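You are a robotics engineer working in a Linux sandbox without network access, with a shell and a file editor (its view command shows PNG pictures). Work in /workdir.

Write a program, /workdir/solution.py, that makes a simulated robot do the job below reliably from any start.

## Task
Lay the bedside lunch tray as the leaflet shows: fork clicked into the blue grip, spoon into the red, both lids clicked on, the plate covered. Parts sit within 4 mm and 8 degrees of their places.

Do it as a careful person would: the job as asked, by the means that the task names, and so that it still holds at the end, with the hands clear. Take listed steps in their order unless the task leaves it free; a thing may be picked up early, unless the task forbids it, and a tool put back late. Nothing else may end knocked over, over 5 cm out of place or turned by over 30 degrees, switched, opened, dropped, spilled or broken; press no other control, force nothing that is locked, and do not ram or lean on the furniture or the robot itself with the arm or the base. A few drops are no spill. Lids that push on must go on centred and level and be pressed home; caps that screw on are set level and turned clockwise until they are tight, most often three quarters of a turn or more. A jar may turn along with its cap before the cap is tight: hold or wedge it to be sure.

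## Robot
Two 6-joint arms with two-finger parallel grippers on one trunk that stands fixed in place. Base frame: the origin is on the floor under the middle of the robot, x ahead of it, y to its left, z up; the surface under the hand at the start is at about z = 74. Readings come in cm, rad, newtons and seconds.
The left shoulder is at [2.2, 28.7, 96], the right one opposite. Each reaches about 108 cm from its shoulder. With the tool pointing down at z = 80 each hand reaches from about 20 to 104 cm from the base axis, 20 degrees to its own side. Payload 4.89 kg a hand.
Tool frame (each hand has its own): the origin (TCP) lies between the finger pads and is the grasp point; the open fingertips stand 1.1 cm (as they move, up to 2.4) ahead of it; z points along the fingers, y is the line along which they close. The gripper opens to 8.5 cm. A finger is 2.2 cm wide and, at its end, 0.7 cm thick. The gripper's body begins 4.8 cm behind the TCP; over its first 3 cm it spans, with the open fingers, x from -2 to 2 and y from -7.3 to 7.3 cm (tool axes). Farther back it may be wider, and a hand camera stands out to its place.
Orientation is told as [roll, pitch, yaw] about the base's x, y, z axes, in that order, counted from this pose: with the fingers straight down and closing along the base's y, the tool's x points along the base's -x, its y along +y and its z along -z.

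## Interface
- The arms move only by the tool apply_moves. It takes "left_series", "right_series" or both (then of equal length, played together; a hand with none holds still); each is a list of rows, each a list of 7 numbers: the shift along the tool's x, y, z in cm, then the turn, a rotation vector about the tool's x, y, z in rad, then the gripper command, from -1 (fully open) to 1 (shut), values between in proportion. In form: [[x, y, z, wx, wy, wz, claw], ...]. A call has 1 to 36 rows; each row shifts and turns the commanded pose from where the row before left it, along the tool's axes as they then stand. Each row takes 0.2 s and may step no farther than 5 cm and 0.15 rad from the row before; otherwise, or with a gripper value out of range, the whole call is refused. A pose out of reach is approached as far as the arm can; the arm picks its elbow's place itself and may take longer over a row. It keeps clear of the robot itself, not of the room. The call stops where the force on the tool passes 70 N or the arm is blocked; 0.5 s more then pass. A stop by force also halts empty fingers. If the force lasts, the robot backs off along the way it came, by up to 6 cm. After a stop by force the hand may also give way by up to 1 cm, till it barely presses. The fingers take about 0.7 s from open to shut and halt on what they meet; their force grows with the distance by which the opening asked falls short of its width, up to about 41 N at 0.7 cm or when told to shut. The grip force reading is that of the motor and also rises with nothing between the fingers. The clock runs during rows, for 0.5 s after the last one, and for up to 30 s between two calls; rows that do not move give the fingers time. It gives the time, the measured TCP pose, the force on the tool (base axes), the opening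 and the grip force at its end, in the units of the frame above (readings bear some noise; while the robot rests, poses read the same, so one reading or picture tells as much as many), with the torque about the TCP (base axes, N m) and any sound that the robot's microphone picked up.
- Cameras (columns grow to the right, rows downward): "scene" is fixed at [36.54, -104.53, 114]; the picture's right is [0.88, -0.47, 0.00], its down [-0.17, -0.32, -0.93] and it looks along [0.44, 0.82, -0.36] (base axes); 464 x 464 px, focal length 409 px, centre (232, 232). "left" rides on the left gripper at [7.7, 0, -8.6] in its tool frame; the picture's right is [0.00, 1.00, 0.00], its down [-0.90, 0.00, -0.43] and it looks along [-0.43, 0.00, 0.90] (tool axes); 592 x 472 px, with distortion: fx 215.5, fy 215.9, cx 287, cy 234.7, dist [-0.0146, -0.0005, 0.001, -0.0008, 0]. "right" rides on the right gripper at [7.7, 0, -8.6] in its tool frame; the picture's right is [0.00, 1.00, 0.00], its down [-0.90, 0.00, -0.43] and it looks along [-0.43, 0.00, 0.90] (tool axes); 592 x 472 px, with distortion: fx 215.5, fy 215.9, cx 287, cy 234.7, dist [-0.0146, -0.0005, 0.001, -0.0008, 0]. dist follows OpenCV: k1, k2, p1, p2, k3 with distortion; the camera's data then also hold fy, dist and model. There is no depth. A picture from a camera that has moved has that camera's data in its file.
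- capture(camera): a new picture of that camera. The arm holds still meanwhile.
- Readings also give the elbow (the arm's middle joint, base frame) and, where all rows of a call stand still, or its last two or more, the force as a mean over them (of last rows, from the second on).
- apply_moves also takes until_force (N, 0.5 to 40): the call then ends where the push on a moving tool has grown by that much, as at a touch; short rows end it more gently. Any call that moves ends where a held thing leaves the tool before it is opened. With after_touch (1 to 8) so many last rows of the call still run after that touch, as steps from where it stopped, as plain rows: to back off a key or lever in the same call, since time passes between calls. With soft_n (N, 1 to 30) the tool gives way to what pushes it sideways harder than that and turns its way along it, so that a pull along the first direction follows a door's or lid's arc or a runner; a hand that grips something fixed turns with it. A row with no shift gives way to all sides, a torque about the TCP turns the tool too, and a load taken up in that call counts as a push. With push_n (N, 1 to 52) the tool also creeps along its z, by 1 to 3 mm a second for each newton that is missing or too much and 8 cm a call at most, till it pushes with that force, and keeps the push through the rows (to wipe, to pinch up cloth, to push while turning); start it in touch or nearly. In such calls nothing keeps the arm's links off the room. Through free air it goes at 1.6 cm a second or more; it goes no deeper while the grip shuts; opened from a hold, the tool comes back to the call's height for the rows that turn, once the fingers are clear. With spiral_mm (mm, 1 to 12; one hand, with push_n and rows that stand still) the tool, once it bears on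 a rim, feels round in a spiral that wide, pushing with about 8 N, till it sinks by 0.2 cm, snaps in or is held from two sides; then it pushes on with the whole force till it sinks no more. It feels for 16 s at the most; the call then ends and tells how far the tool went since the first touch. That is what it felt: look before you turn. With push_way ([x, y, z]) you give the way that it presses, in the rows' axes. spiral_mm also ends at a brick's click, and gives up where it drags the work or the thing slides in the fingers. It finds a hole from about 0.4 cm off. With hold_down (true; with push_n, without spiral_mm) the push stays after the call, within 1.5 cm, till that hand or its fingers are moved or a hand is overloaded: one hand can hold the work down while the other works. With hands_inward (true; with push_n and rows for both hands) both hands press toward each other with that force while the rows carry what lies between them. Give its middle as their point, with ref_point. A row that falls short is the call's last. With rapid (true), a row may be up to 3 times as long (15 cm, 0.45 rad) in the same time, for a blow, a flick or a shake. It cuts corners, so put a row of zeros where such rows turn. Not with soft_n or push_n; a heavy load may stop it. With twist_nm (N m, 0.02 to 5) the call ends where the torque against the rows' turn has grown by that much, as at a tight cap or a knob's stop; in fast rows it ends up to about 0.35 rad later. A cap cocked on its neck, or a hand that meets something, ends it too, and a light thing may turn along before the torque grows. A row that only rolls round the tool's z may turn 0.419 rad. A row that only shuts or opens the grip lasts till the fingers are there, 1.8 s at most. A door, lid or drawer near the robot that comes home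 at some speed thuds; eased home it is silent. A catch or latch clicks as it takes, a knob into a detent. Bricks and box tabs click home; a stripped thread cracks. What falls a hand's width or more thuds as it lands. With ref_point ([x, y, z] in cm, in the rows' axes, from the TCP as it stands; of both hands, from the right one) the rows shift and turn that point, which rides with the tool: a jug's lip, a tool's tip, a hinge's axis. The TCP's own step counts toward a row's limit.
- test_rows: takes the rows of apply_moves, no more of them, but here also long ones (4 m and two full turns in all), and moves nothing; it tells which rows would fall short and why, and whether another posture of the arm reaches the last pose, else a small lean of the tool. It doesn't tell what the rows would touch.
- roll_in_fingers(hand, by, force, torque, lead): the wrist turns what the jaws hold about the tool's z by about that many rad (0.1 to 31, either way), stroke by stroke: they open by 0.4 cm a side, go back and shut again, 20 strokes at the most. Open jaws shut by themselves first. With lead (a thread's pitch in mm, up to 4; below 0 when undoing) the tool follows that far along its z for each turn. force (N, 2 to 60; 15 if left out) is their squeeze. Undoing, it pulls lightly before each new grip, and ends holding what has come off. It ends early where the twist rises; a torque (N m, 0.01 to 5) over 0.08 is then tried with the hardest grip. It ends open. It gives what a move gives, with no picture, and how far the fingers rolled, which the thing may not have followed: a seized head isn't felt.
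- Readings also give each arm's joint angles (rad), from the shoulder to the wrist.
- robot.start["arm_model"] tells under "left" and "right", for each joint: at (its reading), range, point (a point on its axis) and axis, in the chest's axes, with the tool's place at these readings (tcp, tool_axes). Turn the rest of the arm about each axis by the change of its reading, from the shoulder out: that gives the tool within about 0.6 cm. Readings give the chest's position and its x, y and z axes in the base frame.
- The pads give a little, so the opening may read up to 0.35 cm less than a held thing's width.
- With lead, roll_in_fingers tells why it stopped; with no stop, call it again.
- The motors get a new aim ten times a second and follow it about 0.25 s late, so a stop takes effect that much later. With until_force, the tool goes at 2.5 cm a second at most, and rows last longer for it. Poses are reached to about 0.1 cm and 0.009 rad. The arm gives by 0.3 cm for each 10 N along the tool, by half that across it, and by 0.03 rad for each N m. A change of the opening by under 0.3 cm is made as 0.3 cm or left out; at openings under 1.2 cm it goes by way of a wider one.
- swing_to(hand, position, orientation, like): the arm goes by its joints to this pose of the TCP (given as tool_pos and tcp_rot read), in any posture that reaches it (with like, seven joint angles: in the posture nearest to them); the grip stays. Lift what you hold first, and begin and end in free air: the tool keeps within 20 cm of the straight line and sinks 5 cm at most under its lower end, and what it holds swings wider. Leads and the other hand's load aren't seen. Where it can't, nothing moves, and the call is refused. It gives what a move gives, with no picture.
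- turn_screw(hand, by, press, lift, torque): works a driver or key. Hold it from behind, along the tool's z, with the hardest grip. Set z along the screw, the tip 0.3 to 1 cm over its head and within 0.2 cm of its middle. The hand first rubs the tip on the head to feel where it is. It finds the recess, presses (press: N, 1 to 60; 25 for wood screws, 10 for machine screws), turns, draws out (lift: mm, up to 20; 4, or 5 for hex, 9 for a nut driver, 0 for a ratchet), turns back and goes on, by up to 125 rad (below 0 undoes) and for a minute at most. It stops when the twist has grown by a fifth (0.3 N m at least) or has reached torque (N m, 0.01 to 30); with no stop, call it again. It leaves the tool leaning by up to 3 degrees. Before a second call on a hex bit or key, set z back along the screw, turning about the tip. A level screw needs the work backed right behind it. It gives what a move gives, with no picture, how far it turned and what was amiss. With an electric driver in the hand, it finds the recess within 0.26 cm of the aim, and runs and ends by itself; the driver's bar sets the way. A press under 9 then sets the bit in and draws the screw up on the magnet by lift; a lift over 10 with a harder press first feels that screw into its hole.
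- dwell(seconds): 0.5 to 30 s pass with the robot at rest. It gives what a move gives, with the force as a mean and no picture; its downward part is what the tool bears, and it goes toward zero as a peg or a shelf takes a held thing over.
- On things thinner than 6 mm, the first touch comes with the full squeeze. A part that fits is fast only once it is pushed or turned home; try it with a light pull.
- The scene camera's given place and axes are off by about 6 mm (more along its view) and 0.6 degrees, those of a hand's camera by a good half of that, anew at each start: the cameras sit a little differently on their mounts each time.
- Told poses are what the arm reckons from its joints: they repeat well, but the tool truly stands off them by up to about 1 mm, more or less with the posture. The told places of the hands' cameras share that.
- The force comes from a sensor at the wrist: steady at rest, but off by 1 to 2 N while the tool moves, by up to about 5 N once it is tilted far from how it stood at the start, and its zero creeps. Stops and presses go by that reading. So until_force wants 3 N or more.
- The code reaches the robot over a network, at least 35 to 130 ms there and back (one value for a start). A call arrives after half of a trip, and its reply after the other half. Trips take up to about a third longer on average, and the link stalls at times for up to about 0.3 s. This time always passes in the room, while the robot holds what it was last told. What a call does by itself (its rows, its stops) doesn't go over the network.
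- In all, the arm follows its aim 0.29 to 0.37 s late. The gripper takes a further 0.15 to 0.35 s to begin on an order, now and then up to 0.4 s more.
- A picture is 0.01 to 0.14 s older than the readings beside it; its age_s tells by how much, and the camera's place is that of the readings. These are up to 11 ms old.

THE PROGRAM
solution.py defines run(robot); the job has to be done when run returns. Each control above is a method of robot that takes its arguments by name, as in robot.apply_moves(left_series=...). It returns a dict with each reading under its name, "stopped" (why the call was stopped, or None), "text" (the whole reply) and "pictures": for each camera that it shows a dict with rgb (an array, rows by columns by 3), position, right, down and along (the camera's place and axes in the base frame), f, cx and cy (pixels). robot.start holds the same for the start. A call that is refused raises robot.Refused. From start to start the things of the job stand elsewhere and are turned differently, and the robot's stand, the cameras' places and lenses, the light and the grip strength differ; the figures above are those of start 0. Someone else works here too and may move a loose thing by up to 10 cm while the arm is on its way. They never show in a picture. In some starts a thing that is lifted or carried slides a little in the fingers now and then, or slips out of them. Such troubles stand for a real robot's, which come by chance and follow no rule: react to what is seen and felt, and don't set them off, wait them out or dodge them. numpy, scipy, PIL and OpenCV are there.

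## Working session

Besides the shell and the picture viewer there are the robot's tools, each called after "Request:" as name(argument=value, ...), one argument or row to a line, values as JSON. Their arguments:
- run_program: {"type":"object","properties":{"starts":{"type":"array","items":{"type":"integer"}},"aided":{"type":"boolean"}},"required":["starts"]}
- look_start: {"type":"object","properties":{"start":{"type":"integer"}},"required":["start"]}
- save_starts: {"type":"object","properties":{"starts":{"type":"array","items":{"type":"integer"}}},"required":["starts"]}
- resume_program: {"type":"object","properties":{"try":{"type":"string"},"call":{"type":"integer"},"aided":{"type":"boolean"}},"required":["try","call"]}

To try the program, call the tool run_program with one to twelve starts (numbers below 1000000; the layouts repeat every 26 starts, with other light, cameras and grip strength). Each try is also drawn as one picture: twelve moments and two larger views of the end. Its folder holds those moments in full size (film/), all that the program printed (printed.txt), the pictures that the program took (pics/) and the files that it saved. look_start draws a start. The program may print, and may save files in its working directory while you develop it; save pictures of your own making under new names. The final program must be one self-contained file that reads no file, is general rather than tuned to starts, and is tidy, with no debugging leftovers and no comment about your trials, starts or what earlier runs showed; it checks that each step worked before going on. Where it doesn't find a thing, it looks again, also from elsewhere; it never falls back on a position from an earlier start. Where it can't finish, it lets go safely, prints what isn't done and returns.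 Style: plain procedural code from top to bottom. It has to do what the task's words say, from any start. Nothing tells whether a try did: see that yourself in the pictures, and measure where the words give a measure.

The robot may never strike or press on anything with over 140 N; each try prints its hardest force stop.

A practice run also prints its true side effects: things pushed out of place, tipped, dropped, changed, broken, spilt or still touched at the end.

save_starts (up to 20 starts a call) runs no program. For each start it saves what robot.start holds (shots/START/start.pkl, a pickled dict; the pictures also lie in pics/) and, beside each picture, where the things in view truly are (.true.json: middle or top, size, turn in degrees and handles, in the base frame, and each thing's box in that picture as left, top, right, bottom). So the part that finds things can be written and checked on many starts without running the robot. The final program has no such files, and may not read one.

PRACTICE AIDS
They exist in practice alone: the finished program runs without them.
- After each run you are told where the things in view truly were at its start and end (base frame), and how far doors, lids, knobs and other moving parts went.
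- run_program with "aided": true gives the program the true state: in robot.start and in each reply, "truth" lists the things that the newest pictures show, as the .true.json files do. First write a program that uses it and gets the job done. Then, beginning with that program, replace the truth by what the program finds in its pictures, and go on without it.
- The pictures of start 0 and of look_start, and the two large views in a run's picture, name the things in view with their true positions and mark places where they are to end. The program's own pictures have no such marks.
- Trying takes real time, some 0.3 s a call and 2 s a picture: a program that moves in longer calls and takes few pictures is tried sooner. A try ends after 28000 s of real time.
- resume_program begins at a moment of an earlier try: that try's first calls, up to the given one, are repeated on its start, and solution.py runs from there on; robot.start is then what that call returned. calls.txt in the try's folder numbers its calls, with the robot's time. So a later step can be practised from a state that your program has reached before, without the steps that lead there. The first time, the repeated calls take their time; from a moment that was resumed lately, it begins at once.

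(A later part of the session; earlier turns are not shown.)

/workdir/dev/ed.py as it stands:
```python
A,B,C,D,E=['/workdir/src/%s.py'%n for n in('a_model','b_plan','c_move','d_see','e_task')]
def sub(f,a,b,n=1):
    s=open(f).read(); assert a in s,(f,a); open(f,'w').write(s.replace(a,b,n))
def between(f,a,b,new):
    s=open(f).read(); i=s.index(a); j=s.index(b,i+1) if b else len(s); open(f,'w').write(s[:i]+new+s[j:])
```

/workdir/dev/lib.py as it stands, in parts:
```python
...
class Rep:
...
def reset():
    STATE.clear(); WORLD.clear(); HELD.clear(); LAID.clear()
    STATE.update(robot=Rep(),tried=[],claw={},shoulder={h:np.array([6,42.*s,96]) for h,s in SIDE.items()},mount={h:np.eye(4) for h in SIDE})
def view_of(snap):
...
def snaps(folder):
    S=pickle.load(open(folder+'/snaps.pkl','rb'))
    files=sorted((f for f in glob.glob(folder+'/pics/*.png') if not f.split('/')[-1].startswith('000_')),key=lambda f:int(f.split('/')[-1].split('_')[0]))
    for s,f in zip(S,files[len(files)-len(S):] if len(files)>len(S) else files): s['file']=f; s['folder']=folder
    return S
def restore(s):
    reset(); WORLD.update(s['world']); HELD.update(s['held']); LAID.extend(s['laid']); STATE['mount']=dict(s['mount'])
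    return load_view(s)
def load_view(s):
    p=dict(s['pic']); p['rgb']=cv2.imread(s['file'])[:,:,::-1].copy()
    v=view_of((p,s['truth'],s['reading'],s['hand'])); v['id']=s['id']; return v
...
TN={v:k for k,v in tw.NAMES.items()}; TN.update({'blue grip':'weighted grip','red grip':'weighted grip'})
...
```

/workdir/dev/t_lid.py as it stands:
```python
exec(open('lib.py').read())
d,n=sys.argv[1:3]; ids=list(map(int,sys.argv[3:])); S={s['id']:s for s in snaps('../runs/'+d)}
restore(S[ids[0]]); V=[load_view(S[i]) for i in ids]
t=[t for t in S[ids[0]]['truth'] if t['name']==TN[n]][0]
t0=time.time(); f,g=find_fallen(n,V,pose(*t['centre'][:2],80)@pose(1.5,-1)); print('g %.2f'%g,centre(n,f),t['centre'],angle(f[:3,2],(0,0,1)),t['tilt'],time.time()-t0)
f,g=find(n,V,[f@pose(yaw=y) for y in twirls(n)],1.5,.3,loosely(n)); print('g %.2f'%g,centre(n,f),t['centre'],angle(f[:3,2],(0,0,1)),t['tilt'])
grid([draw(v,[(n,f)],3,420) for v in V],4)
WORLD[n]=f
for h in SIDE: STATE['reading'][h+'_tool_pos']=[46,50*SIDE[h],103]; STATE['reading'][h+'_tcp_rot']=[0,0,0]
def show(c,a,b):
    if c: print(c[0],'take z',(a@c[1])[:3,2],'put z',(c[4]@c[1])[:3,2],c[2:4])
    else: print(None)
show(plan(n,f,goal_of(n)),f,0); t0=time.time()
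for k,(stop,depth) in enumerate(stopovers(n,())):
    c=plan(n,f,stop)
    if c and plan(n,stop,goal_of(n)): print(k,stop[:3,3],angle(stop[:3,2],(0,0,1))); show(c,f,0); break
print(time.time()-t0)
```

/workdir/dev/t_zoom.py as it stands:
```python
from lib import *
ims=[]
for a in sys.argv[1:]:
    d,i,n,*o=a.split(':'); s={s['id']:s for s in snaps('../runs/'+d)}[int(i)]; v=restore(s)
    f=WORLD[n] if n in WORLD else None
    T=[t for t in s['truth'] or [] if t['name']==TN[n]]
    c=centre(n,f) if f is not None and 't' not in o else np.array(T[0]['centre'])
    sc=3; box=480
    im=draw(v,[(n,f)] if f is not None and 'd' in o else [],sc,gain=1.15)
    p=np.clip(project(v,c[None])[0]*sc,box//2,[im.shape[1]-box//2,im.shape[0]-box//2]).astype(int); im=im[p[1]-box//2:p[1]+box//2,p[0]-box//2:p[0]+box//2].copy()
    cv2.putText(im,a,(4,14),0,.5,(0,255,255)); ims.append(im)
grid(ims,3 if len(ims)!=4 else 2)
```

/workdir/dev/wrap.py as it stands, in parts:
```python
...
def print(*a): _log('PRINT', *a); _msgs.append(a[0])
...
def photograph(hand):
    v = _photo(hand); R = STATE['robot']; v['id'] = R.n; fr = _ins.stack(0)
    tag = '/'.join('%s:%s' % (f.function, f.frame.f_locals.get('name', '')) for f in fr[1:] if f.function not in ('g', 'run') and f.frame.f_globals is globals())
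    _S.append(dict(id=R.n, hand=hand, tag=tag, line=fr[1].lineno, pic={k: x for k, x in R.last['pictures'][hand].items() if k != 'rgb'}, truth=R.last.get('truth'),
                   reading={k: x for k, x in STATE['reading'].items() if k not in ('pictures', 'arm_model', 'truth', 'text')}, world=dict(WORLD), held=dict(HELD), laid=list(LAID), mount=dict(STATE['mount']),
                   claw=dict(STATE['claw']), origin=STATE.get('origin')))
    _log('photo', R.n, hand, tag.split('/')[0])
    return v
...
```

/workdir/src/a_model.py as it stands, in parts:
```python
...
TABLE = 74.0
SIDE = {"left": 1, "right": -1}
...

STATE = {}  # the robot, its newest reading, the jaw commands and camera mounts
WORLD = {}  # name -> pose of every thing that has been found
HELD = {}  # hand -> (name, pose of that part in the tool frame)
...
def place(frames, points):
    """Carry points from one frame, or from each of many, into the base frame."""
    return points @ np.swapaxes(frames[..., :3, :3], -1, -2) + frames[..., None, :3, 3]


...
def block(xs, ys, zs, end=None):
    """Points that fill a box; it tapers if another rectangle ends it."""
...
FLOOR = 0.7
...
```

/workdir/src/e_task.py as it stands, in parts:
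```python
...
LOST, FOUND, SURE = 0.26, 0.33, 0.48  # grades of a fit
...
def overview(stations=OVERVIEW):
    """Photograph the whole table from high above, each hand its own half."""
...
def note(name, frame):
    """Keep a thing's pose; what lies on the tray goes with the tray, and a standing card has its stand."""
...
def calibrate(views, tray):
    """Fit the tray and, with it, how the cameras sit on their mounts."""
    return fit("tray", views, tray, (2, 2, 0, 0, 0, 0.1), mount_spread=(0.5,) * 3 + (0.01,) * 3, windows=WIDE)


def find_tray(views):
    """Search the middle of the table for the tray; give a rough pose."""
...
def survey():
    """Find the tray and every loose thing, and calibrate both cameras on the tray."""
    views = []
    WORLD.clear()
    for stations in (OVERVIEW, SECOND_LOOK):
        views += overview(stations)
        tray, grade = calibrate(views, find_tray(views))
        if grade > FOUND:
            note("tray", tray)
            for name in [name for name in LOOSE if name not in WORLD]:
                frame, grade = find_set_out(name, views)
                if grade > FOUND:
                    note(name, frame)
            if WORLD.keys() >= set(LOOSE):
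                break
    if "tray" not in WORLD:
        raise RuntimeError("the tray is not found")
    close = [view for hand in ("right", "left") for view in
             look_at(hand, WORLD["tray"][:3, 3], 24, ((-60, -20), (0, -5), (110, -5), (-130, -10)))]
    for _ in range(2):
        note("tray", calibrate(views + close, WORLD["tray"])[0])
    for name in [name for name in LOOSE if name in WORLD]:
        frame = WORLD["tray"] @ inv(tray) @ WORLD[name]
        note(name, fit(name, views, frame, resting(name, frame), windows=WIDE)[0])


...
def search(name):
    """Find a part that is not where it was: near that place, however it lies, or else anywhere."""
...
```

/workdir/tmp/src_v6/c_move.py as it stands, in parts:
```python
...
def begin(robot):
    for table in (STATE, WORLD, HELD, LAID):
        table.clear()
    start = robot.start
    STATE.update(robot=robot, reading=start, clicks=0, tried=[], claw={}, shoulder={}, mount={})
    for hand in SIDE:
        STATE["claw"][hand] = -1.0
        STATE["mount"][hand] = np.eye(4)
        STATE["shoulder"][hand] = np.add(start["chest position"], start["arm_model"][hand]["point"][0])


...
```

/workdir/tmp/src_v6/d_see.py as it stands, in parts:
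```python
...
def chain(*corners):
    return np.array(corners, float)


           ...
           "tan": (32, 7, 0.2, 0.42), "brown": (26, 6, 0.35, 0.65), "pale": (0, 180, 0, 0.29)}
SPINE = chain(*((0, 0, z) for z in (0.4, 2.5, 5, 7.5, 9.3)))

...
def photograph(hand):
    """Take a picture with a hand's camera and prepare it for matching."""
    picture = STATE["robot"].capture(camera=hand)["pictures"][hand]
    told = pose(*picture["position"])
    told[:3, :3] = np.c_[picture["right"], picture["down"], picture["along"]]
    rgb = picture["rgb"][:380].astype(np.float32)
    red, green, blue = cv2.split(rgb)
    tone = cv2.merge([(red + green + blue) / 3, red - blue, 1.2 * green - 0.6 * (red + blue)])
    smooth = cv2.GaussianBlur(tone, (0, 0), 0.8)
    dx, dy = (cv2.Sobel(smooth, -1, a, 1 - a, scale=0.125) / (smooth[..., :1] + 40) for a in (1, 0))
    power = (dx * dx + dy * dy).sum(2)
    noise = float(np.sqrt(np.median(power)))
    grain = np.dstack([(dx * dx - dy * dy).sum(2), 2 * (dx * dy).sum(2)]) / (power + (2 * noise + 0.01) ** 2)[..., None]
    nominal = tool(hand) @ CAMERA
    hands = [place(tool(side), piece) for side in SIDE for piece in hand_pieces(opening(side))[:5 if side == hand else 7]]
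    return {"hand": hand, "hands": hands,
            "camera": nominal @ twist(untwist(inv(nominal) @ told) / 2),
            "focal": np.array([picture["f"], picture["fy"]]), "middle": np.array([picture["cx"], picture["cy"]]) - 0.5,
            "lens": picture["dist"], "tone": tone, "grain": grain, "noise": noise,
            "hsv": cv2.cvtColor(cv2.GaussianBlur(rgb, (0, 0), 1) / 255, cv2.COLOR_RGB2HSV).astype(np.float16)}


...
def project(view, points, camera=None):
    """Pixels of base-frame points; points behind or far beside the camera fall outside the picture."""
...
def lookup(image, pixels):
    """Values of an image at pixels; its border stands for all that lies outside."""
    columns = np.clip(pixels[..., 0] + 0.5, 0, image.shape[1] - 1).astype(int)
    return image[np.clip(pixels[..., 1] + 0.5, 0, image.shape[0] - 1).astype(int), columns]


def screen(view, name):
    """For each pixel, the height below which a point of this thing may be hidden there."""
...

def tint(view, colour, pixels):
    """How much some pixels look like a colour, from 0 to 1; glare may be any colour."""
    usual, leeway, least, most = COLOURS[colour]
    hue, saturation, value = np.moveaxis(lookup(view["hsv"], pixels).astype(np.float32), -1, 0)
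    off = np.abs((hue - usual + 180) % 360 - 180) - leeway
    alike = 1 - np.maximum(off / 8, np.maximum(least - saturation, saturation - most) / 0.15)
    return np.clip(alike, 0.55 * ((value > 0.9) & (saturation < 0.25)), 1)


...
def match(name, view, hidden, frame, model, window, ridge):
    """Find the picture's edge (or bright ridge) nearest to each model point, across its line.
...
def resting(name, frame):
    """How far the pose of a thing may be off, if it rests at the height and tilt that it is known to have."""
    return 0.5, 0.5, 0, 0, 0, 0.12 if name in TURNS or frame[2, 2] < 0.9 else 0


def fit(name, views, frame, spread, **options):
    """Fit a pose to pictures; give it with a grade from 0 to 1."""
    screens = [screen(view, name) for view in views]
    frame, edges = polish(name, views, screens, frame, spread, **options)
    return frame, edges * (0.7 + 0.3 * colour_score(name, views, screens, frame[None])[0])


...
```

```bash
cd /workdir/dev; python - <<'E'
from ed import *
sub(D,'''            "hsv": cv2.cvtColor(cv2.GaussianBlur(rgb, (0, 0), 1) / 255, cv2.COLOR_RGB2HSV).astype(np.float16)}''',
'''            "colour": (cv2.GaussianBlur(rgb, (0, 0), 1) / 255).astype(np.float16)}''')
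sub(D,'''def tint(view, colour, pixels):''','''def balance(views, points, strength):
    """Set each camera's colour gains so that the warmer of these points show the colour of the tray."""
    for hand in SIDE:
        shown = np.concatenate([
            lookup(view["colour"], pixels)[lookup(screen(view, "tray"), pixels) < points[:, 2]]
            for view in views if view["hand"] == hand for pixels in [project(view, points)]]) + np.float32(0.002)
        shown = shown[np.argsort(shown[:, 0] / shown[:, 2])][int(0.7 * len(shown)):int(0.85 * len(shown)) + 1]
        STATE["gains"][hand] = (TRAY_COLOUR / np.median(shown / shown[:, 1:2], 0)) ** strength


def tint(view, colour, pixels):''')
sub(D,'''    hue, saturation, value = np.moveaxis(lookup(view["hsv"], pixels).astype(np.float32), -1, 0)
''','''    rgb = lookup(view["colour"], pixels).astype(np.float32) * STATE["gains"][view["hand"]].astype(np.float32)
    hue, saturation, value = cv2.cvtColor(rgb.reshape(1, -1, 3), cv2.COLOR_RGB2HSV)[0].T.reshape(3, *rgb.shape[:-1])
''')
sub(D,'''SPINE = chain(''','''TRAY_COLOUR = np.array([1.175, 1.0, 0.79])  # red, green and blue under plain light
SPINE = chain(''')
sub(C,'claw={}, shoulder={}, mount={})','claw={}, shoulder={}, mount={}, gains={})')
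sub(E,'''        views += overview(stations)
        tray, grade = calibrate(views, find_tray(views))
        if grade > FOUND:
            note("tray", tray)
''','''        views += overview(stations)
        balance(views, block((48, 95), (-30, 22), (TABLE, TABLE)), 0.5)
        tray, grade = calibrate(views, find_tray(views))
        if grade > FOUND:
            note("tray", tray)
            balance(views, place(tray, block((-17, 17), (-11, 11), (FLOOR, FLOOR))), 1.0)
''')
sub(A,"the jaw commands and camera mounts","the jaw commands and the cameras' calibration")
sub('wrap.py',"claw=dict(STATE['claw']),","claw=dict(STATE['claw']), gains=dict(STATE['gains']),")
sub('lib.py',"STATE.update(robot=Rep(),","STATE.update(gains={h:np.ones(3) for h in SIDE},robot=Rep(),")
sub('lib.py',"STATE['mount']=dict(s['mount'])\n","STATE['mount']=dict(s['mount']); STATE['gains'].update(s.get('gains') or gains_of(s['folder']))\n")
open('lib.py','a').write('''_G={}
def gains_of(folder):
    if folder not in _G:
        _G[folder]={}; keep=dict(WORLD),dict(HELD),dict(STATE['mount']); S=snaps(folder); t=[s for s in S if 'tray' in s['world']][0]
        WORLD.clear(); HELD.clear(); STATE['mount']=dict(t['mount']); V=[load_view(s) for s in S[:8]]
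        balance(V,place(t['world']['tray'],block((-17,17),(-11,11),(FLOOR,FLOOR))),1.); _G[folder]=dict(STATE['gains'])
        WORLD.update(keep[0]); HELD.update(keep[1]); STATE['mount']=keep[2]
    return _G[folder]
''')
E
python - <<'E'
from lib import *
S={s['id']:s for s in snaps('../runs/026_start148')}
for i in (1087,1113):
    v=restore(S[i]); print(STATE['gains'],fit('tray',[v],WORLD['tray'],resting('tray',WORLD['tray']))[1])
E
python t_lid.py 026_start148 pot 487 489 491 493 2>&1 | head -3
cd ..; L(){ awk -v a=$2 -v b=$3 '{t=$1+0; if(t>=a&&t<=b)print}' runs/$1/log.txt | cut -c1-175; }; L 026_start142 1208 1224 | grep -vE "= (find|fit)";  L 026_start148 440 457 | grep -vE "= (find|fit)"
```

```text
{'left': array([1.051, 1.   , 0.914]), 'right': array([1.184, 1.   , 0.866])} 0.8323970578337245
{'left': array([1.051, 1.   , 0.914]), 'right': array([1.184, 1.   , 0.866])} 0.7220410729803407
g 0.86 [91.298 -1.576 76.268] [91.2, -1.6, 76.4] 84.97081972511663 85 3.339801073074341
g 0.85 [91.296 -1.578 76.272] [91.2, -1.6, 76.4] 84.9738227564148 85
None
1208.3      photo 561 right take:beaker
1208.3      = recheck (beaker) -> 0.04 ERR beaker [-0.04 -0.11  0.  ] tilt 0/0 yaw -0/-116.0 
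1208.3      .562 r 2  [ 54.75 -33.63  88.19] F [ 0.5  0.6 -0.8] w 6.76 g 0.0   
1209.6      photo 563 right take:beaker
1209.6      = recheck (beaker) -> 0.02 ERR beaker [-0.06 -0.1   0.  ] tilt 0/0 yaw -0/-116.0 
1209.6      .564 r 10 until=4 [ 54.71 -33.67  82.17] F [ 0.2  0.1 -1.1] w 6.76 g 0.0   
1213.1      .565 r 2  [ 54.79 -33.55  82.16] F [ 0.4  0.7 -1. ] w 6.76 g 0.0   
1214.2      .566 r 2  [ 54.71 -33.59  82.18] F [ 0.3  0.2 -1.3] w 6.76 g 0.1   
1215.2      .567 r 2  [ 54.71 -33.61  82.2 ] F [ 1.2  0.4 -1. ] w 4.72 g 41.5   
1217.5    = take  -> (right, <68.69 -19.39 75.10|-2 0 0>)  
1217.5    .568 r 4  [ 54.74 -33.59  84.73] F [ 0.7  0.1 -1.8] w 4.72 g 41.5   
1219.0      photo 569 right recheck_load:
1219.0    = recheck_load (right) -> v569 ERR beaker [ 0.01 -0.09  0.03] tilt 0/0 yaw 0/-115.0 
1219.0    > put (right, <68.69 -19.39 75.10|-2 0 0>, 4.60)
1219.0      INJECT beaker 4
1219.0      .570 r 8  [ 63.86 -24.26  90.06] F [ 0.1 -0.1 -1.3] w 6.91 g 0.0   
1221.5    ! put RuntimeError('the beaker fell from the fingers')
1221.5  ! lay RuntimeError('the beaker fell from the fingers')
1221.5  PRINT 1222 s: the beaker fell from the fingers
1221.5  > lay (beaker, 1)
1221.5    > search (beaker)
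1221.5      .571 r 2  [ 63.86 -24.27  90.07] F [ 0.   0.2 -1.5] w 8.52 g 0.0   
1223.2      .572 r 17  [ 59.16 -24.35  94.99] F [ 1.2  1.  -1.5] w 8.52 g 0.1 thud, thud  
 440.4      .183 l 2  [53.47 51.79 84.56] F [ 0.9 -1.1  1.3] w 3.91 g 0.1   
 441.6      .184 l 2  [53.54 51.85 84.57] F [ 1. -1.  1.] w 3.91 g 0.0   
 442.9      photo 185 left take:red grip
 442.9      = recheck (red grip) -> 0.01 ERR red grip [ 0.08 -0.02  0.  ] tilt 0/0 yaw 0/-61.0 
 442.9      .186 l 9 until=4 [54.76 53.85 79.96] F [ 0.7 -1.2  1. ] w 3.91 g 0.1   
 446.1      .187 l 2  [54.68 53.94 79.97] F [ 1.2 -1.1  1. ] w 3.91 g 0.1   
 447.3      .188 l 2  [54.67 53.95 79.97] F [ 0.9 -1.1  0.9] w 2.75 g 31.1   
 449.1    = take  -> (left, <56.55 -6.18 76.60|-91 30 -90>)  
 449.1    .189 l 4  [54.63 53.91 82.55] F [ 0.9 -1.2 -0.3] w 2.75 g 30.7   
 450.7      photo 190 left recheck_load:
 450.7    = recheck_load (left) -> v190 ERR red grip [ 0.11  0.07 -0.03] tilt 0/0 yaw -0/-61.0 
 450.7    > put (left, <56.55 -6.18 76.60|-91 30 -90>, 1.50)
 450.7      INJECT red grip 15
 450.7      .191 l 19  [63.14 19.11 84.87] F [ 0.2 -1.   0.9] w 4.81 g 0.1   
 455.8    ! put RuntimeError('the red grip fell from the fingers')
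 455.8  ! lay RuntimeError('the red grip fell from the fingers')
 455.8  PRINT 456 s: the red grip fell from the fingers
 455.8  > lay (red grip, 1)
 455.8    > search (red grip)
 455.8      .192 l 2  [63.13 19.12 84.86] F [-0.2 -0.7  0.9] w 8.51 g 0.1 thud, thud  
```

```bash
cd /workdir; cat > dev/t_take.sh <<'E'
#!/bin/bash
# the plan and last moves before the given times
d=$1; shift
for t in $@; do awk -v b=$t '{t=$1+0; if(t>=b-40&&t<=b+0.9)print}' /workdir/runs/$d/log.txt | grep -vE "= (find|fit)|photo|! lay|PRINT|> " | awk '/= plan/{p=$0} /= recheck \(/{r=$0; n=0} {a[++n]=$0} END{print p; for(i=1;i<=n;i++) if(a[i]!~/search/) print a[i]}' | cut -c1-150 | head -${N:-7}; done
E
chmod +x dev/t_take.sh; dev/t_take.sh 026_start143 1257 1359 311 422; echo; dev/t_take.sh 026_start146 770 868 1426; echo; dev/t_take.sh 026_start144 875
```

```text
1219.5      .580 r 33  [ 70.52 -10.94  92.45] F [ 0.3 -0.8 -0.2] w 8.53 g 0.0   
1227.1    .582 r 22  [ 45.93 -50.02 102.98] F [0.3 0.1 0.4] w 8.53 g 0.1   
1233.4      .583 r 17  [ 74.12   4.62 101.11] F [-0.7 -1.3  0.6] w 8.53 g 0.0   
1238.2      .585 r 2  [ 74.13   4.59 101.12] F [-0.6 -1.1  1.1] w 7.63 g 0.1   
1240.2      .586 r 6  [77.72  4.74 85.25] F [-0.7 -0.3  0.1] w 7.63 g 0.2   
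1242.3      .588 r 2  [77.91  4.66 83.71] F [-0.7 -0.7  0.2] w 7.63 g 0.1   

1321.8      .623 r 33  [ 70.41 -11.03  92.38] F [ 1.2 -0.9  0.7] w 8.53 g 0.0   
1329.4    .625 r 22  [ 45.97 -49.91 103.17] F [ 0.6 -0.4  0.5] w 8.53 g 0.1   
1335.6      .626 r 17  [ 74.21   4.58 101.32] F [-0.1 -0.7  0.6] w 8.53 g 0.0   
1340.5      .628 r 2  [ 74.2    4.58 101.31] F [-0.1 -0.6  0.8] w 7.63 g 0.1   
1342.2      .629 r 28  [77.73  4.7  85.23] F [-0.7 -0.5  1. ] w 7.63 g 0.1   
1348.7      .631 r 2  [77.83  4.64 83.75] F [-0.2 -0.1  0.6] w 7.63 g 0.1   

 271.6      .111 r 23  [67.45 -5.36 92.08] F [ 0.  -1.  -0.3] w 8.5 g 0.2   
 277.2      .113 r 33  [ 70.48 -11.01  92.42] F [ 0.7 -0.4  0.1] w 8.5 g 0.1   
 284.8    .115 r 22  [ 46.01 -50.01 103.15] F [-0.1  0.7  0.7] w 8.5 g 0.1   
 290.5      .116 l 12  [ 66.66  13.32 102.99] F [-0.4  0.8 -0.4] w 8.53 g 0.0   
 295.5      .118 l 2  [ 66.67  13.34 103.  ] F [-0.4  0.6 -0.1] w 3.89 g 0.0   
 297.6      .119 l 10  [76.44 38.58 84.47] F [-0.7  0.1  0.4] w 3.89 g 0.0   

 383.7      .158 r 23  [67.39 -5.5  92.13] F [-0.2 -0.1 -0.4] w 8.5 g 0.1   
 389.3      .160 r 33  [ 70.47 -11.11  92.42] F [ 0.5 -0.5  0.3] w 8.5 g 0.0   
 396.9    .162 r 22  [ 45.99 -49.81 103.23] F [-0.2  0.3  0.3] w 8.5 g 0.1   
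 402.6      .163 l 12  [ 65.75  11.45 103.17] F [-0.6  0.7 -0.5] w 8.53 g 0.1   
 407.5      .165 l 2  [ 65.76  11.51 103.19] F [-0.5  0.7 -0.6] w 3.92 g 0.0   
 409.8      .166 l 9  [74.19 34.65 84.38] F [-0.5  0.3 -0.1] w 3.92 g 0.0   


 730.2      .340 l 12  [71.71 11.72 92.1 ] F [-0.1  0.2  0.1] w 8.51 g 0.0   
 733.5      .342 l 23  [71.73  3.87 92.04] F [-1.5  0.4  0.1] w 8.51 g 0.1   
 738.9      .344 l 33  [74.72  9.33 92.36] F [ 1.4 -0.5 -0.3] w 8.51 g 0.1   
 746.5    .346 l 22  [ 46.    49.96 102.93] F [ 0.4 -0.4 -0.2] w 8.51 g 0.1   
 752.5      .347 r 19  [75.93 14.3  99.68] F [ 0.3 -1.9  1.7] w 7.03 g 0.1   
 758.4      .349 r 2  [75.92 14.3  99.68] F [ 0.1 -1.9  1.5] w 7.64 g 0.0   

 829.3      .377 l 23  [71.79  3.75 92.13] F [-0.9  0.4  0.3] w 8.51 g 0.0   
 834.7      .379 l 33  [74.78  9.37 92.3 ] F [ 1.5 -0.5  0. ] w 8.51 g 0.0   
 842.2    .381 l 22  [ 46.14  49.95 103.26] F [ 0.5 -0.2 -0.3] w 8.51 g 0.1   
 848.2      .382 r 19  [75.84 14.35 99.72] F [ 0.3 -1.7  2.1] w 7.64 g 0.0   
 853.4      .384 r 24  [80.55 20.75 85.36] F [-0.5 -2.1  1.5] w 7.64 g 0.0   
 859.2      .386 r 2  [80.93 20.71 83.92] F [ 0.2 -1.9  1.5] w 7.64 g 0.0   

1386.2          .607 l 6  [87.82 47.98 81.66] F [ 0.4 -0.5 -1.8] w 2.91 g 32.0   
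1388.4          .609 l 2  [87.86 47.91 80.7 ] F [ 0.4 -0.5 -1.6] w 2.91 g 31.5   
1389.7          .610 l 2  [87.8  47.98 80.63] F [ 0.5 -0.7 -1.6] w 2.91 g 31.9   
1390.8          .611 l 8 until=3 [87.85 47.99 79.87] F [ 0.7 -0.1 -0.7] w 2.91 g 32.0  the force on the tool changed by as much as w 
1392.8          .612 l 2  [87.86 47.99 79.87] F [ 0.2 -0.3  0.1] w 3.72 g 0.0   
1394.7          .613 l 5  [87.79 47.94 83.6 ] F [ 0.4 -0.1 -0.2] w 3.72 g 0.1   


 836.8      .373 l 12  [61.76  8.71 92.17] F [-0.6  0.  -1.7] w 8.53 g 0.0   
 840.0      .375 l 23  [61.69  0.72 92.04] F [ 0.4  0.2 -0.1] w 8.53 g 0.1   
 845.5      .377 l 15  [74.01  4.69 88.75] F [-0.3  0.3 -1.8] w 8.53 g 0.1   
 849.4    .379 l 15  [ 45.86  50.02 103.12] F [-0.2 -0.4 -1.8] w 8.53 g 0.0   
 854.1      .380 l 16  [ 66.05  -5.64 102.31] F [-0.1  0.5 -1.1] w 8.53 g 0.1   
 858.6      .382 l 2  [ 66.06  -5.62 102.31] F [-0.5  0.4 -1.1] w 7.6 g 0.0   
```

```bash
cd /workdir; cat > dev/t_take.py <<'E'
import sys,re
d=sys.argv[1]; L=[l.rstrip() for l in open('/workdir/runs/%s/log.txt'%d) if re.match(r' *[\d.]+ ',l)]
for t in sys.argv[2:]:
    k=[i for i,l in enumerate(L) if 'PRINT %s s'%t in l][0]
    p=max(i for i in range(k) if '= plan' in L[i]); r=max(i for i in range(k) if '= recheck (' in L[i]); ph=max(i for i in range(r) if 'photo' in L[i])
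    print(re.sub(r' +',' ',L[p])); print(re.sub(r' +',' ',L[ph][7:]+L[r][7:]))
    for l in [l for l in L[r+1:k] if not re.search('= (find|fit)|photo|! |> put|= take',l)][:7]: print('   ',re.sub(r' +',' ',l[7:])[:110])
E
python dev/t_take.py 026_start143 1257 311 422; python dev/t_take.py 026_start146 770 1426;  python dev/t_take.py 026_start144 875; python dev/t_take.py 026_start147 569
```

```text
 752.5 = plan (card) -> (right, <0.01 1.48 5.10|-90 -40 -180>, 7.60, 0.30 ..)
 photo 353 right take:card = recheck (card) -> 0.01 ERR card [-0.02 -0.05 0.02] tilt 68/66 yaw -89/-89.0
     .354 r 11 until=4 [81.87 20.67 78.79] F [-0.1 -2.2 1.7] w 7.64 g 0.6 the force on the tool changed by as much
     .355 r 5 [80.25 20.74 85.89] F [ 0. -2.1 0.8] w 7.64 g 0.1
1403.4 = plan (card) -> (left, <0.00 2.05 1.63|-90 50 0>, 7.60, 0.00 ..)
 photo 624 left take:card = recheck (card) -> 0.03 ERR card [-0.03 -0.15 0.14] tilt 98/97 yaw 149/149.0
     .625 l 10 until=4 [90.3 24.8 77.38] F [-1.5 0.1 0.5] w 7.64 g 0.0
     .626 l 2 [90.28 24.81 77.33] F [-1.1 0.4 0.7] w 7.64 g 0.0
     .627 l 2 [90.23 24.82 77.35] F [-1.3 0.3 0.4] w 5.71 g 0.0
     .628 l 2 [90.24 24.82 77.35] F [-1.3 0.2 0.3] w 7.59 g 0.1
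     .629 l 5 [89.95 22.87 84.25] F [-1.1 0.5 0.3] w 7.59 g 0.2Traceback (most recent call last):
  File "/workdir/dev/t_take.py", line 4, in <module>
    k=[i for i,l in enumerate(L) if 'PRINT %s s'%t in l][0]
      ~~~~~~~~~~~~~~~~~~~~~~~~~~~~~~~~~~~~~~~~~~~~~~~~~~^^^
IndexError: list index out of range
Traceback (most recent call last):
  File "/workdir/dev/t_take.py", line 4, in <module>
    k=[i for i,l in enumerate(L) if 'PRINT %s s'%t in l][0]
      ~~~~~~~~~~~~~~~~~~~~~~~~~~~~~~~~~~~~~~~~~~~~~~~~~~^^^
IndexError: list index out of range
Traceback (most recent call last):
  File "/workdir/dev/t_take.py", line 4, in <module>
    k=[i for i,l in enumerate(L) if 'PRINT %s s'%t in l][0]
      ~~~~~~~~~~~~~~~~~~~~~~~~~~~~~~~~~~~~~~~~~~~~~~~~~~^^^
IndexError: list index out of range
```

```bash
cd /workdir; sed -i "s/if 'PRINT %s s'%t in l\]/if 'PRINT' in l and abs(float(l.split()[0])-int(t))<2]/" dev/t_take.py; python dev/t_take.py 026_start143 1257 311 422; python dev/t_take.py 026_start144 875; python dev/t_take.py 026_start147 569; cd dev; python t_zoom.py "026_start143:589:card:d" "026_start146:353:card:d" "026_start146:624:card:d" "026_start144:387:card:d" "026_start143:121:red grip:d" "026_start143:168:red grip:d" 2>&1 | tail -1
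```

```text
1233.4 = plan (card) -> (right, <0.00 1.14 4.86|-90 -50 180>, 7.60, 0.30 ..)
 photo 591 right take:card = recheck (card) -> 0.02 ERR card [ 0.05 -0.08 0.03] tilt 68/66 yaw -93/87.0
     .592 r 11 until=4 [78.81 4.69 77.63] F [-0.4 -0.9 0.7] w 7.63 g 0.1
     .593 r 2 [78.68 4.6 77.52] F [ 0.1 -0.8 1.2] w 7.63 g 0.1
     .594 r 2 [78.69 4.61 77.61] F [-0.2 -1.2 0.5] w 7.63 g 0.0
     .595 r 2 [78.67 4.67 77.64] F [-0.8 1.6 0.5] w 6.7 g 26.9
     .596 r 2 [78.69 4.62 77.62] F [-0.4 -1.2 0.4] w 7.63 g 0.0
     .597 r 5 [77.66 4.69 84.94] F [-0.4 -1.5 -0.2] w 7.63 g 0.0
 290.5 = plan (red grip) -> (left, <0.27 1.52 5.20|-100 90 0>, 3.90, 0.00 ..)
 photo 122 left take:red grip = recheck (red grip) -> 0.01 ERR red grip [0.05 0.02 0.02] tilt 90/90 yaw 45/45.0
     .123 l 10 until=4 [76.49 38.61 76.92] F [-0.3 0.2 0.7] w 3.89 g 0.1
     .124 l 2 [76.49 38.61 76.91] F [-0.1 0.8 0.4] w 2.77 g 26.3
     .125 l 4 [76.49 38.6 79.39] F [-0.3 0.5 -1.2] w 2.77 g 26.9
     = recheck_load (left) -> v126 ERR red grip [ 0.09 -0.05 0.01] tilt 90/90 yaw 45/45.0
     .127 l 32 [72.26 30.71 81.67] F [-0.7 0.5 -0.6] w 0.0 g 22.0 the held thing left the tool; the commanded p
 402.6 = plan (red grip) -> (left, <-0.27 1.52 5.20|-80 90 0>, 3.90, 0.00 ..)
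 photo 169 left take:red grip = recheck (red grip) -> 0.03 ERR red grip [ 0.06 -0.04 0.03] tilt 90/90 yaw 49/49.0
     .170 l 10 until=4 [74.26 34.77 76.94] F [-0.3 0.3 -0.1] w 3.92 g 0.1
     .171 l 2 [74.26 34.77 76.94] F [-0.4 0.4 0.2] w 2.77 g 26.9
     .172 l 4 [74.25 34.77 79.43] F [ 0. 0.8 -1.8] w 2.77 g 26.8
     = recheck_load (left) -> v173 ERR red grip [ 0.04 -0.02 -0. ] tilt 90/90 yaw 49/49.0
     .174 l 30 [72.37 27.9 82.3 ] F [-0.2 1.5 -0.5] w 0.0 g 20.5 the held thing left the tool; the commanded p
 854.1 = plan (card) -> (left, <0.00 0.49 3.17|-90 -60 -180>, 7.60, 0.00 ..)
 photo 388 left take:card = recheck (card) -> 0.05 ERR card [-0.02 0.09 0. ] tilt 83/83 yaw 104/-77.0
     .389 l 10 until=4 [75.44 0.32 76.83] F [-1.9 -0.4 -2. ] w 7.6 g 0.0 the force on the tool changed by as much 
     .390 l 5 [76.86 0.65 84.04] F [ 0.4 0.4 -2.3] w 7.6 g 0.0
 549.4 = plan (red grip) -> (left, <0.00 2.21 7.67|-90 70 0>, 3.90, 0.00 ..)
 photo 246 left take:red grip = recheck (red grip) -> 0.01 ERR red grip [-0.13 -0.07 -0.06] tilt 90/90 yaw 86/-94.0
     .247 l 10 until=4 [65.88 2.66 78.24] F [ 1.2 -1.8 0.4] w 3.96 g 0.0
     .248 l 2 [65.88 2.66 78.24] F [ 1.2 -1.7 0.8] w 2.81 g 29.8
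     .249 l 4 [65.88 2.67 80.74] F [ 1.1 -1.7 -0.7] w 0.0 g 24.3 the held thing left the tool; the commanded p
KeyError: 589
```

```bash
cd /workdir/dev; python t_zoom.py "026_start143:591:card:d" "026_start146:353:card:d" "026_start146:624:card:d" "026_start144:388:card:d" "026_start147:246:red grip:d" "026_start147:1002:spout lid:t" 2>&1 | tail -1; grep -n "search (spout" ../runs/026_start147/log.txt | tail -2;  python - <<'E'
from lib import *
for d,n in (('026_start147','spout lid'),('026_start141','spout lid'),('026_start145','spout lid'),('026_start145','cup')):
    S=snaps('../runs/'+d); print(d,[(s['id'],[t['tilt'] for t in s['truth'] if t['name']==TN[n]]) for s in S if 'search:'+n in s['tag']][::4])
E
```

```text
2379:2296.5    > search (spout lid)
2528:2411.9    > search (spout lid)
026_start147 [(729, [151]), (737, [151]), (782, [0]), (790, [0]), (823, [141]), (831, [141]), (856, [141]), (864, [141]), (889, [141]), (897, [141]), (922, [141]), (930, [141]), (955, [141]), (963, [141]), (988, [141]), (996, [141])]
026_start141 [(652, [109]), (660, [109]), (685, [152]), (693, [151]), (737, [0]), (745, [0]), (779, [17]), (787, [17]), (811, [17]), (819, [17]), (843, [17]), (851, [17]), (881, [16]), (889, [16]), (913, [16]), (921, [16])]
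026_start145 [(683, [109]), (691, [109]), (715, [151]), (723, [151]), (761, [0]), (769, [0]), (799, [151]), (808, [151]), (817, [151]), (826, [151]), (850, [151]), (858, [151]), (880, [152]), (888, [152]), (910, [151]), (918, [152]), (958, [0]), (966, [0])]
026_start145 [(170, [45]), (178, [45]), (202, [28]), (210, [28]), (232, [0]), (240, [0]), (270, [40]), (278, [40])]
```

```bash
cd /workdir/dev; python t_zoom.py "026_start143:591:card:d" "026_start146:353:card:d" "026_start146:624:card:d" "026_start144:388:card:d" "026_start147:246:red grip:d" "026_start147:831:spout lid:t" "026_start141:787:spout lid:d" "026_start145:808:spout lid:t" "026_start145:278:cup:t" 2>&1 | tail -1
```

```text
(no output)
```

View /workdir/tmp/a.png

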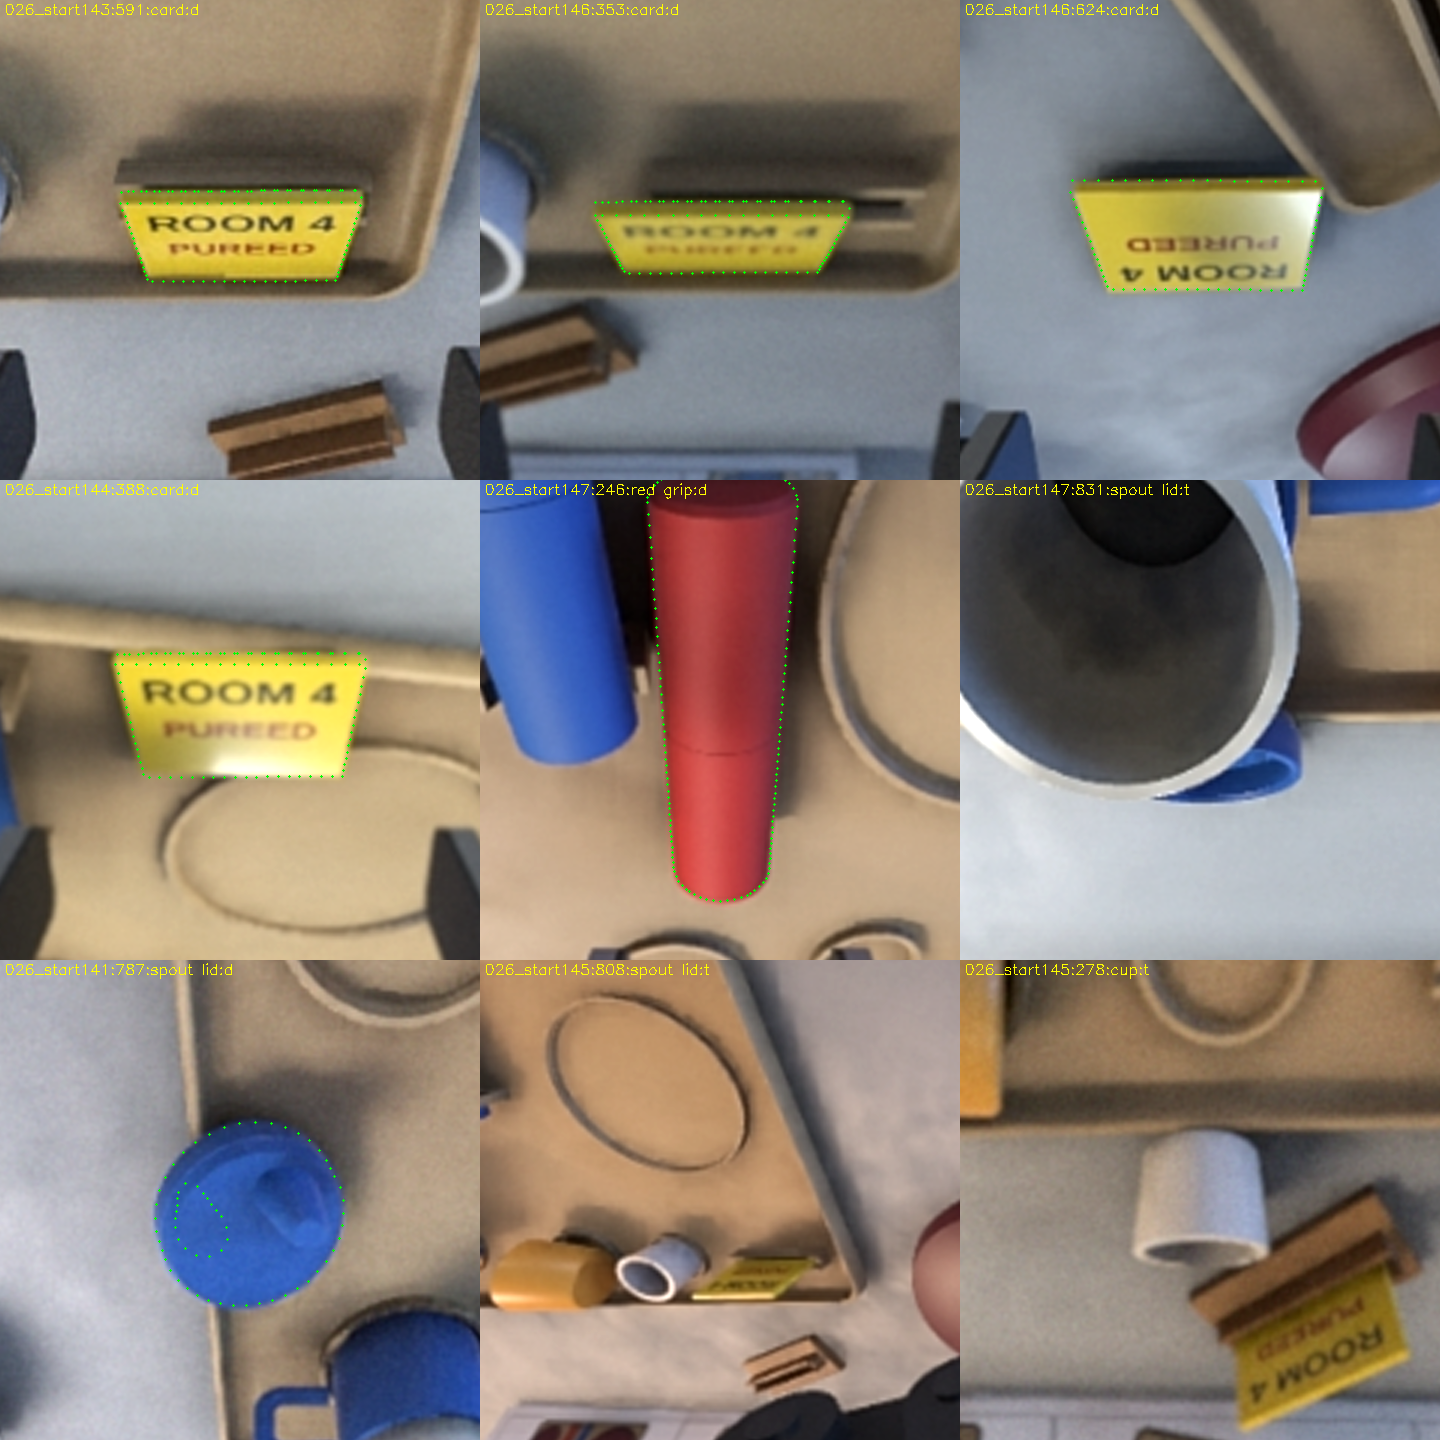

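```bash
cd /workdir; grep -nE "\(pot|pot \[" runs/026_start145/log.txt | grep -E "lay|misplaced|recheck |fit" | tail -14 | cut -c1-130; python dev/t_take.py 026_start143 663 671 | cut -c1-130; awk '{t=$1+0; if(t>=1905&&t<=1946)print}' runs/026_start147/log.txt | grep -vE "plan|= (find|fit)" | tail -9 | cut -c1-140
```

```text
629: 596.9        = fit (pot) -> (<89.77 -16.57 74.70|1 0 0>, 0.28)  
644: 603.0        = fit (pot) -> (<90.14 -16.66 74.70|1 0 0>, 0.36)  
712: 672.0        = fit (pot) -> (<90.08 -16.30 74.70|1 0 0>, 0.34)  
771: 722.5        = fit (pot) -> (<90.29 -16.08 74.70|1 0 0>, 0.42)  
937: 860.5            = fit (pot) -> (<90.28 -16.74 74.70|1 0 0>, 0.30)  
989: 901.1        = fit (pot) -> (<90.00 -16.26 74.70|1 0 0>, 0.31)  
1214:1086.9        = fit (pot) -> (<89.65 -16.10 74.70|1 0 0>, 0.34)  
1300:1186.4        = fit (pot) -> (<89.76 -16.15 74.70|1 0 0>, 0.35)  
1388:1248.2        = fit (pot) -> (<90.29 -16.66 74.70|1 0 0>, 0.57)  
1450:1288.1        = fit (pot) -> (<90.20 -16.85 74.70|1 0 0>, 0.50)  
1544:1388.0        = fit (pot) -> (<90.22 -16.78 74.70|1 0 0>, 0.53)  
1922:1728.2        = fit (pot) -> (<89.81 -16.68 74.70|1 0 0>, 0.40)  
2514:2186.1            = fit (pot) -> (<90.20 -16.79 74.70|1 0 0>, 0.42)  
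2627:2290.4        = fit (pot) -> (<89.94 -16.69 74.70|1 0 0>, 0.44)  
 513.9 = plan (red grip) -> (left, <0.74 1.96 8.98|-120 -60 -180>, 3.90, 0.30 ..)
 photo 218 left take:red grip = recheck (red grip) -> 0.02 ERR red grip [ 0.15 -0.03 0. ] tilt 89/90 yaw 49/-131.0
     .219 l 10 until=4 [73.62 26.85 77.32] F [ 1. 0.4 -0.8] w 3.85 g 0.1 the force on the tool changed by as much 
     .220 l 2 [73.63 26.84 77.32] F [ 1.1 0.8 -1.7] w 2.81 g 26.4
     .221 l 4 [73.61 26.83 79.78] F [ 0.7 0.3 -3.3] w 2.81 g 27.0
     = recheck_load (left) -> v222 ERR red grip [ 0.27 -0.02 -0.05] tilt 89/90 yaw 47/-134.0
     .223 l 28 [ 56.53 -15.31 81.77] F [-0.8 0.2 0.1] w 2.77 g 26.7
     = recheck_load (left) -> v224 ERR red grip [-0.23 -0.34 -0.39] tilt 69/74 yaw -83/148.0
     .225 l 5 [ 55.56 -15.28 80.5 ] F [-1.3 1.1 0.7] w 2.77 g 26.5
 513.9 = plan (red grip) -> (left, <0.74 1.96 8.98|-120 -60 -180>, 3.90, 0.30 ..)
 photo 218 left take:red grip = recheck (red grip) -> 0.02 ERR red grip [ 0.15 -0.03 0. ] tilt 89/90 yaw 49/-131.0
     .219 l 10 until=4 [73.62 26.85 77.32] F [ 1. 0.4 -0.8] w 3.85 g 0.1 the force on the tool changed by as much 
     .220 l 2 [73.63 26.84 77.32] F [ 1.1 0.8 -1.7] w 2.81 g 26.4
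     .221 l 4 [73.61 26.83 79.78] F [ 0.7 0.3 -3.3] w 2.81 g 27.0
     = recheck_load (left) -> v222 ERR red grip [ 0.27 -0.02 -0.05] tilt 89/90 yaw 47/-134.0
     .223 l 28 [ 56.53 -15.31 81.77] F [-0.8 0.2 0.1] w 2.77 g 26.7
     = recheck_load (left) -> v224 ERR red grip [-0.23 -0.34 -0.39] tilt 69/74 yaw -83/148.0
     .225 l 5 [ 55.56 -15.28 80.5 ] F [-1.3 1.1 0.7] w 2.77 g 26.5
1907.4      > set_aside (spout lid)
1907.4      = set_aside  -> False  23s
1907.4      > drag (spout lid)
1907.4        .848 r 2  [ 45.66 -49.78 102.91] F [ 1.2 -0.2  0.1] w 0.0 g 22.6   
1933.1        .849 r 15  [79.96 -9.54 89.17] F [ 0.4 -0.8  0.5] w 0.0 g 23.3   
1936.9        .850 r 5  [80.04 -9.53 81.75] F [ 0.1 -0.6  0.7] w 0.0 g 22.4   
1938.6        .851 r 15 until=4 [80.04 -9.55 79.43] F [ 1.1 -1.   0.8] w 0.0 g 23.1  the force on the tool changed by as much as w 
1942.0        .852 r 11 until=6 [83.04 -9.57 79.47] F [-0.2 -1.   0.2] w 0.0 g 23.0   
1944.9        .853 r 5  [83.03 -9.54 86.93] F [ 0.6 -0.1 -0.9] w 0.0 g 23.2   
```

```bash
cd /workdir; awk '{t=$1+0; if(t>=505&&t<=672)print}' runs/026_start143/log.txt | grep -E "until|recheck_load|plan|put|!" | cut -c1-150 | sed -n '1,12p;36,50p'
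```

```text
 513.9      = plan (red grip) -> None  
 513.9        = plan (red grip) -> (left, <0.74 1.96 8.98|-120 -60 -180>, 3.90, 0.30 ..)  
 513.9        = plan (red grip) -> (left, <0.77 1.44 5.20|-120 90 0>, 3.90, 0.11 ..)  
 513.9          = plan (red grip) -> (left, <0.74 1.96 8.98|-120 -60 -180>, 3.90, 0.30 ..)  
 532.4          .219 l 10 until=4 [73.62 26.85 77.32] F [ 1.   0.4 -0.8] w 3.85 g 0.1  the force on the tool changed by as much as w 
 539.5          photo 222 left recheck_load:
 539.5        = recheck_load (left) -> v222 ERR red grip [ 0.27 -0.02 -0.05] tilt 89/90 yaw 47/-134.0 
 539.5        > put (left, <65.45 -15.90 76.60|-93 -30 90>, 1.50)
 546.3            photo 224 left recheck_load:
 546.3          = recheck_load (left) -> v224 ERR red grip [-0.23 -0.34 -0.39] tilt 69/74 yaw -83/148.0 
 548.4          .226 l 14 until=3 [ 55.69 -15.27  79.16] F [-0.9  0.4  3.1] w 2.77 g 27.0  the force on the tool changed by as much as w 
 552.5            photo 228 left recheck_load:
 609.1            photo 270 left recheck_load:
 609.1          = recheck_load (left) -> v270 ERR red grip [-0.06 -0.49 -0.42] tilt 90/95 yaw -92/62.0 
 613.0          .274 l 14 until=3 [ 55.43 -15.23  79.33] F [-1.1  1.1  2.6] w 2.77 g 26.6  the force on the tool changed by as much as w 
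 616.8            photo 276 left recheck_load:
 616.8          = recheck_load (left) -> v276 ERR red grip [-0.14 -0.59 -0.49] tilt 89/95 yaw -93/67.0 
 618.2          .278 l 14 until=3 [ 55.58 -15.45  79.29] F [-0.1  1.5  1.1] w 2.77 g 26.9  the force on the tool changed by as much as w 
 622.1            photo 280 left recheck_load:
 622.1          = recheck_load (left) -> v280 ERR red grip [-0.06 -0.56 -0.41] tilt 91/96 yaw -92/60.0 
 623.5          .282 l 14 until=3 [ 55.8  -15.34  79.05] F [-0.7  0.5  1.9] w 2.77 g 27.1  the force on the tool changed by as much as w 
 627.8            photo 284 left recheck_load:
 627.8          = recheck_load (left) -> v284 ERR red grip [-0.02 -0.45 -0.46] tilt 90/96 yaw -92/61.0 
 629.3          .286 l 14 until=3 [ 55.92 -15.43  78.94] F [-1.2  1.   1.2] w 2.77 g 26.4  the force on the tool changed by as much as w 
 633.7            photo 288 left recheck_load:
 633.7          = recheck_load (left) -> v288 ERR red grip [-0.05 -0.46 -0.52] tilt 89/95 yaw -93/61.0 
 635.1          .290 l 14 until=3 [ 55.38 -15.31  79.33] F [-0.9  1.6  2.1] w 2.77 g 26.7  the force on the tool changed by as much as w 
```

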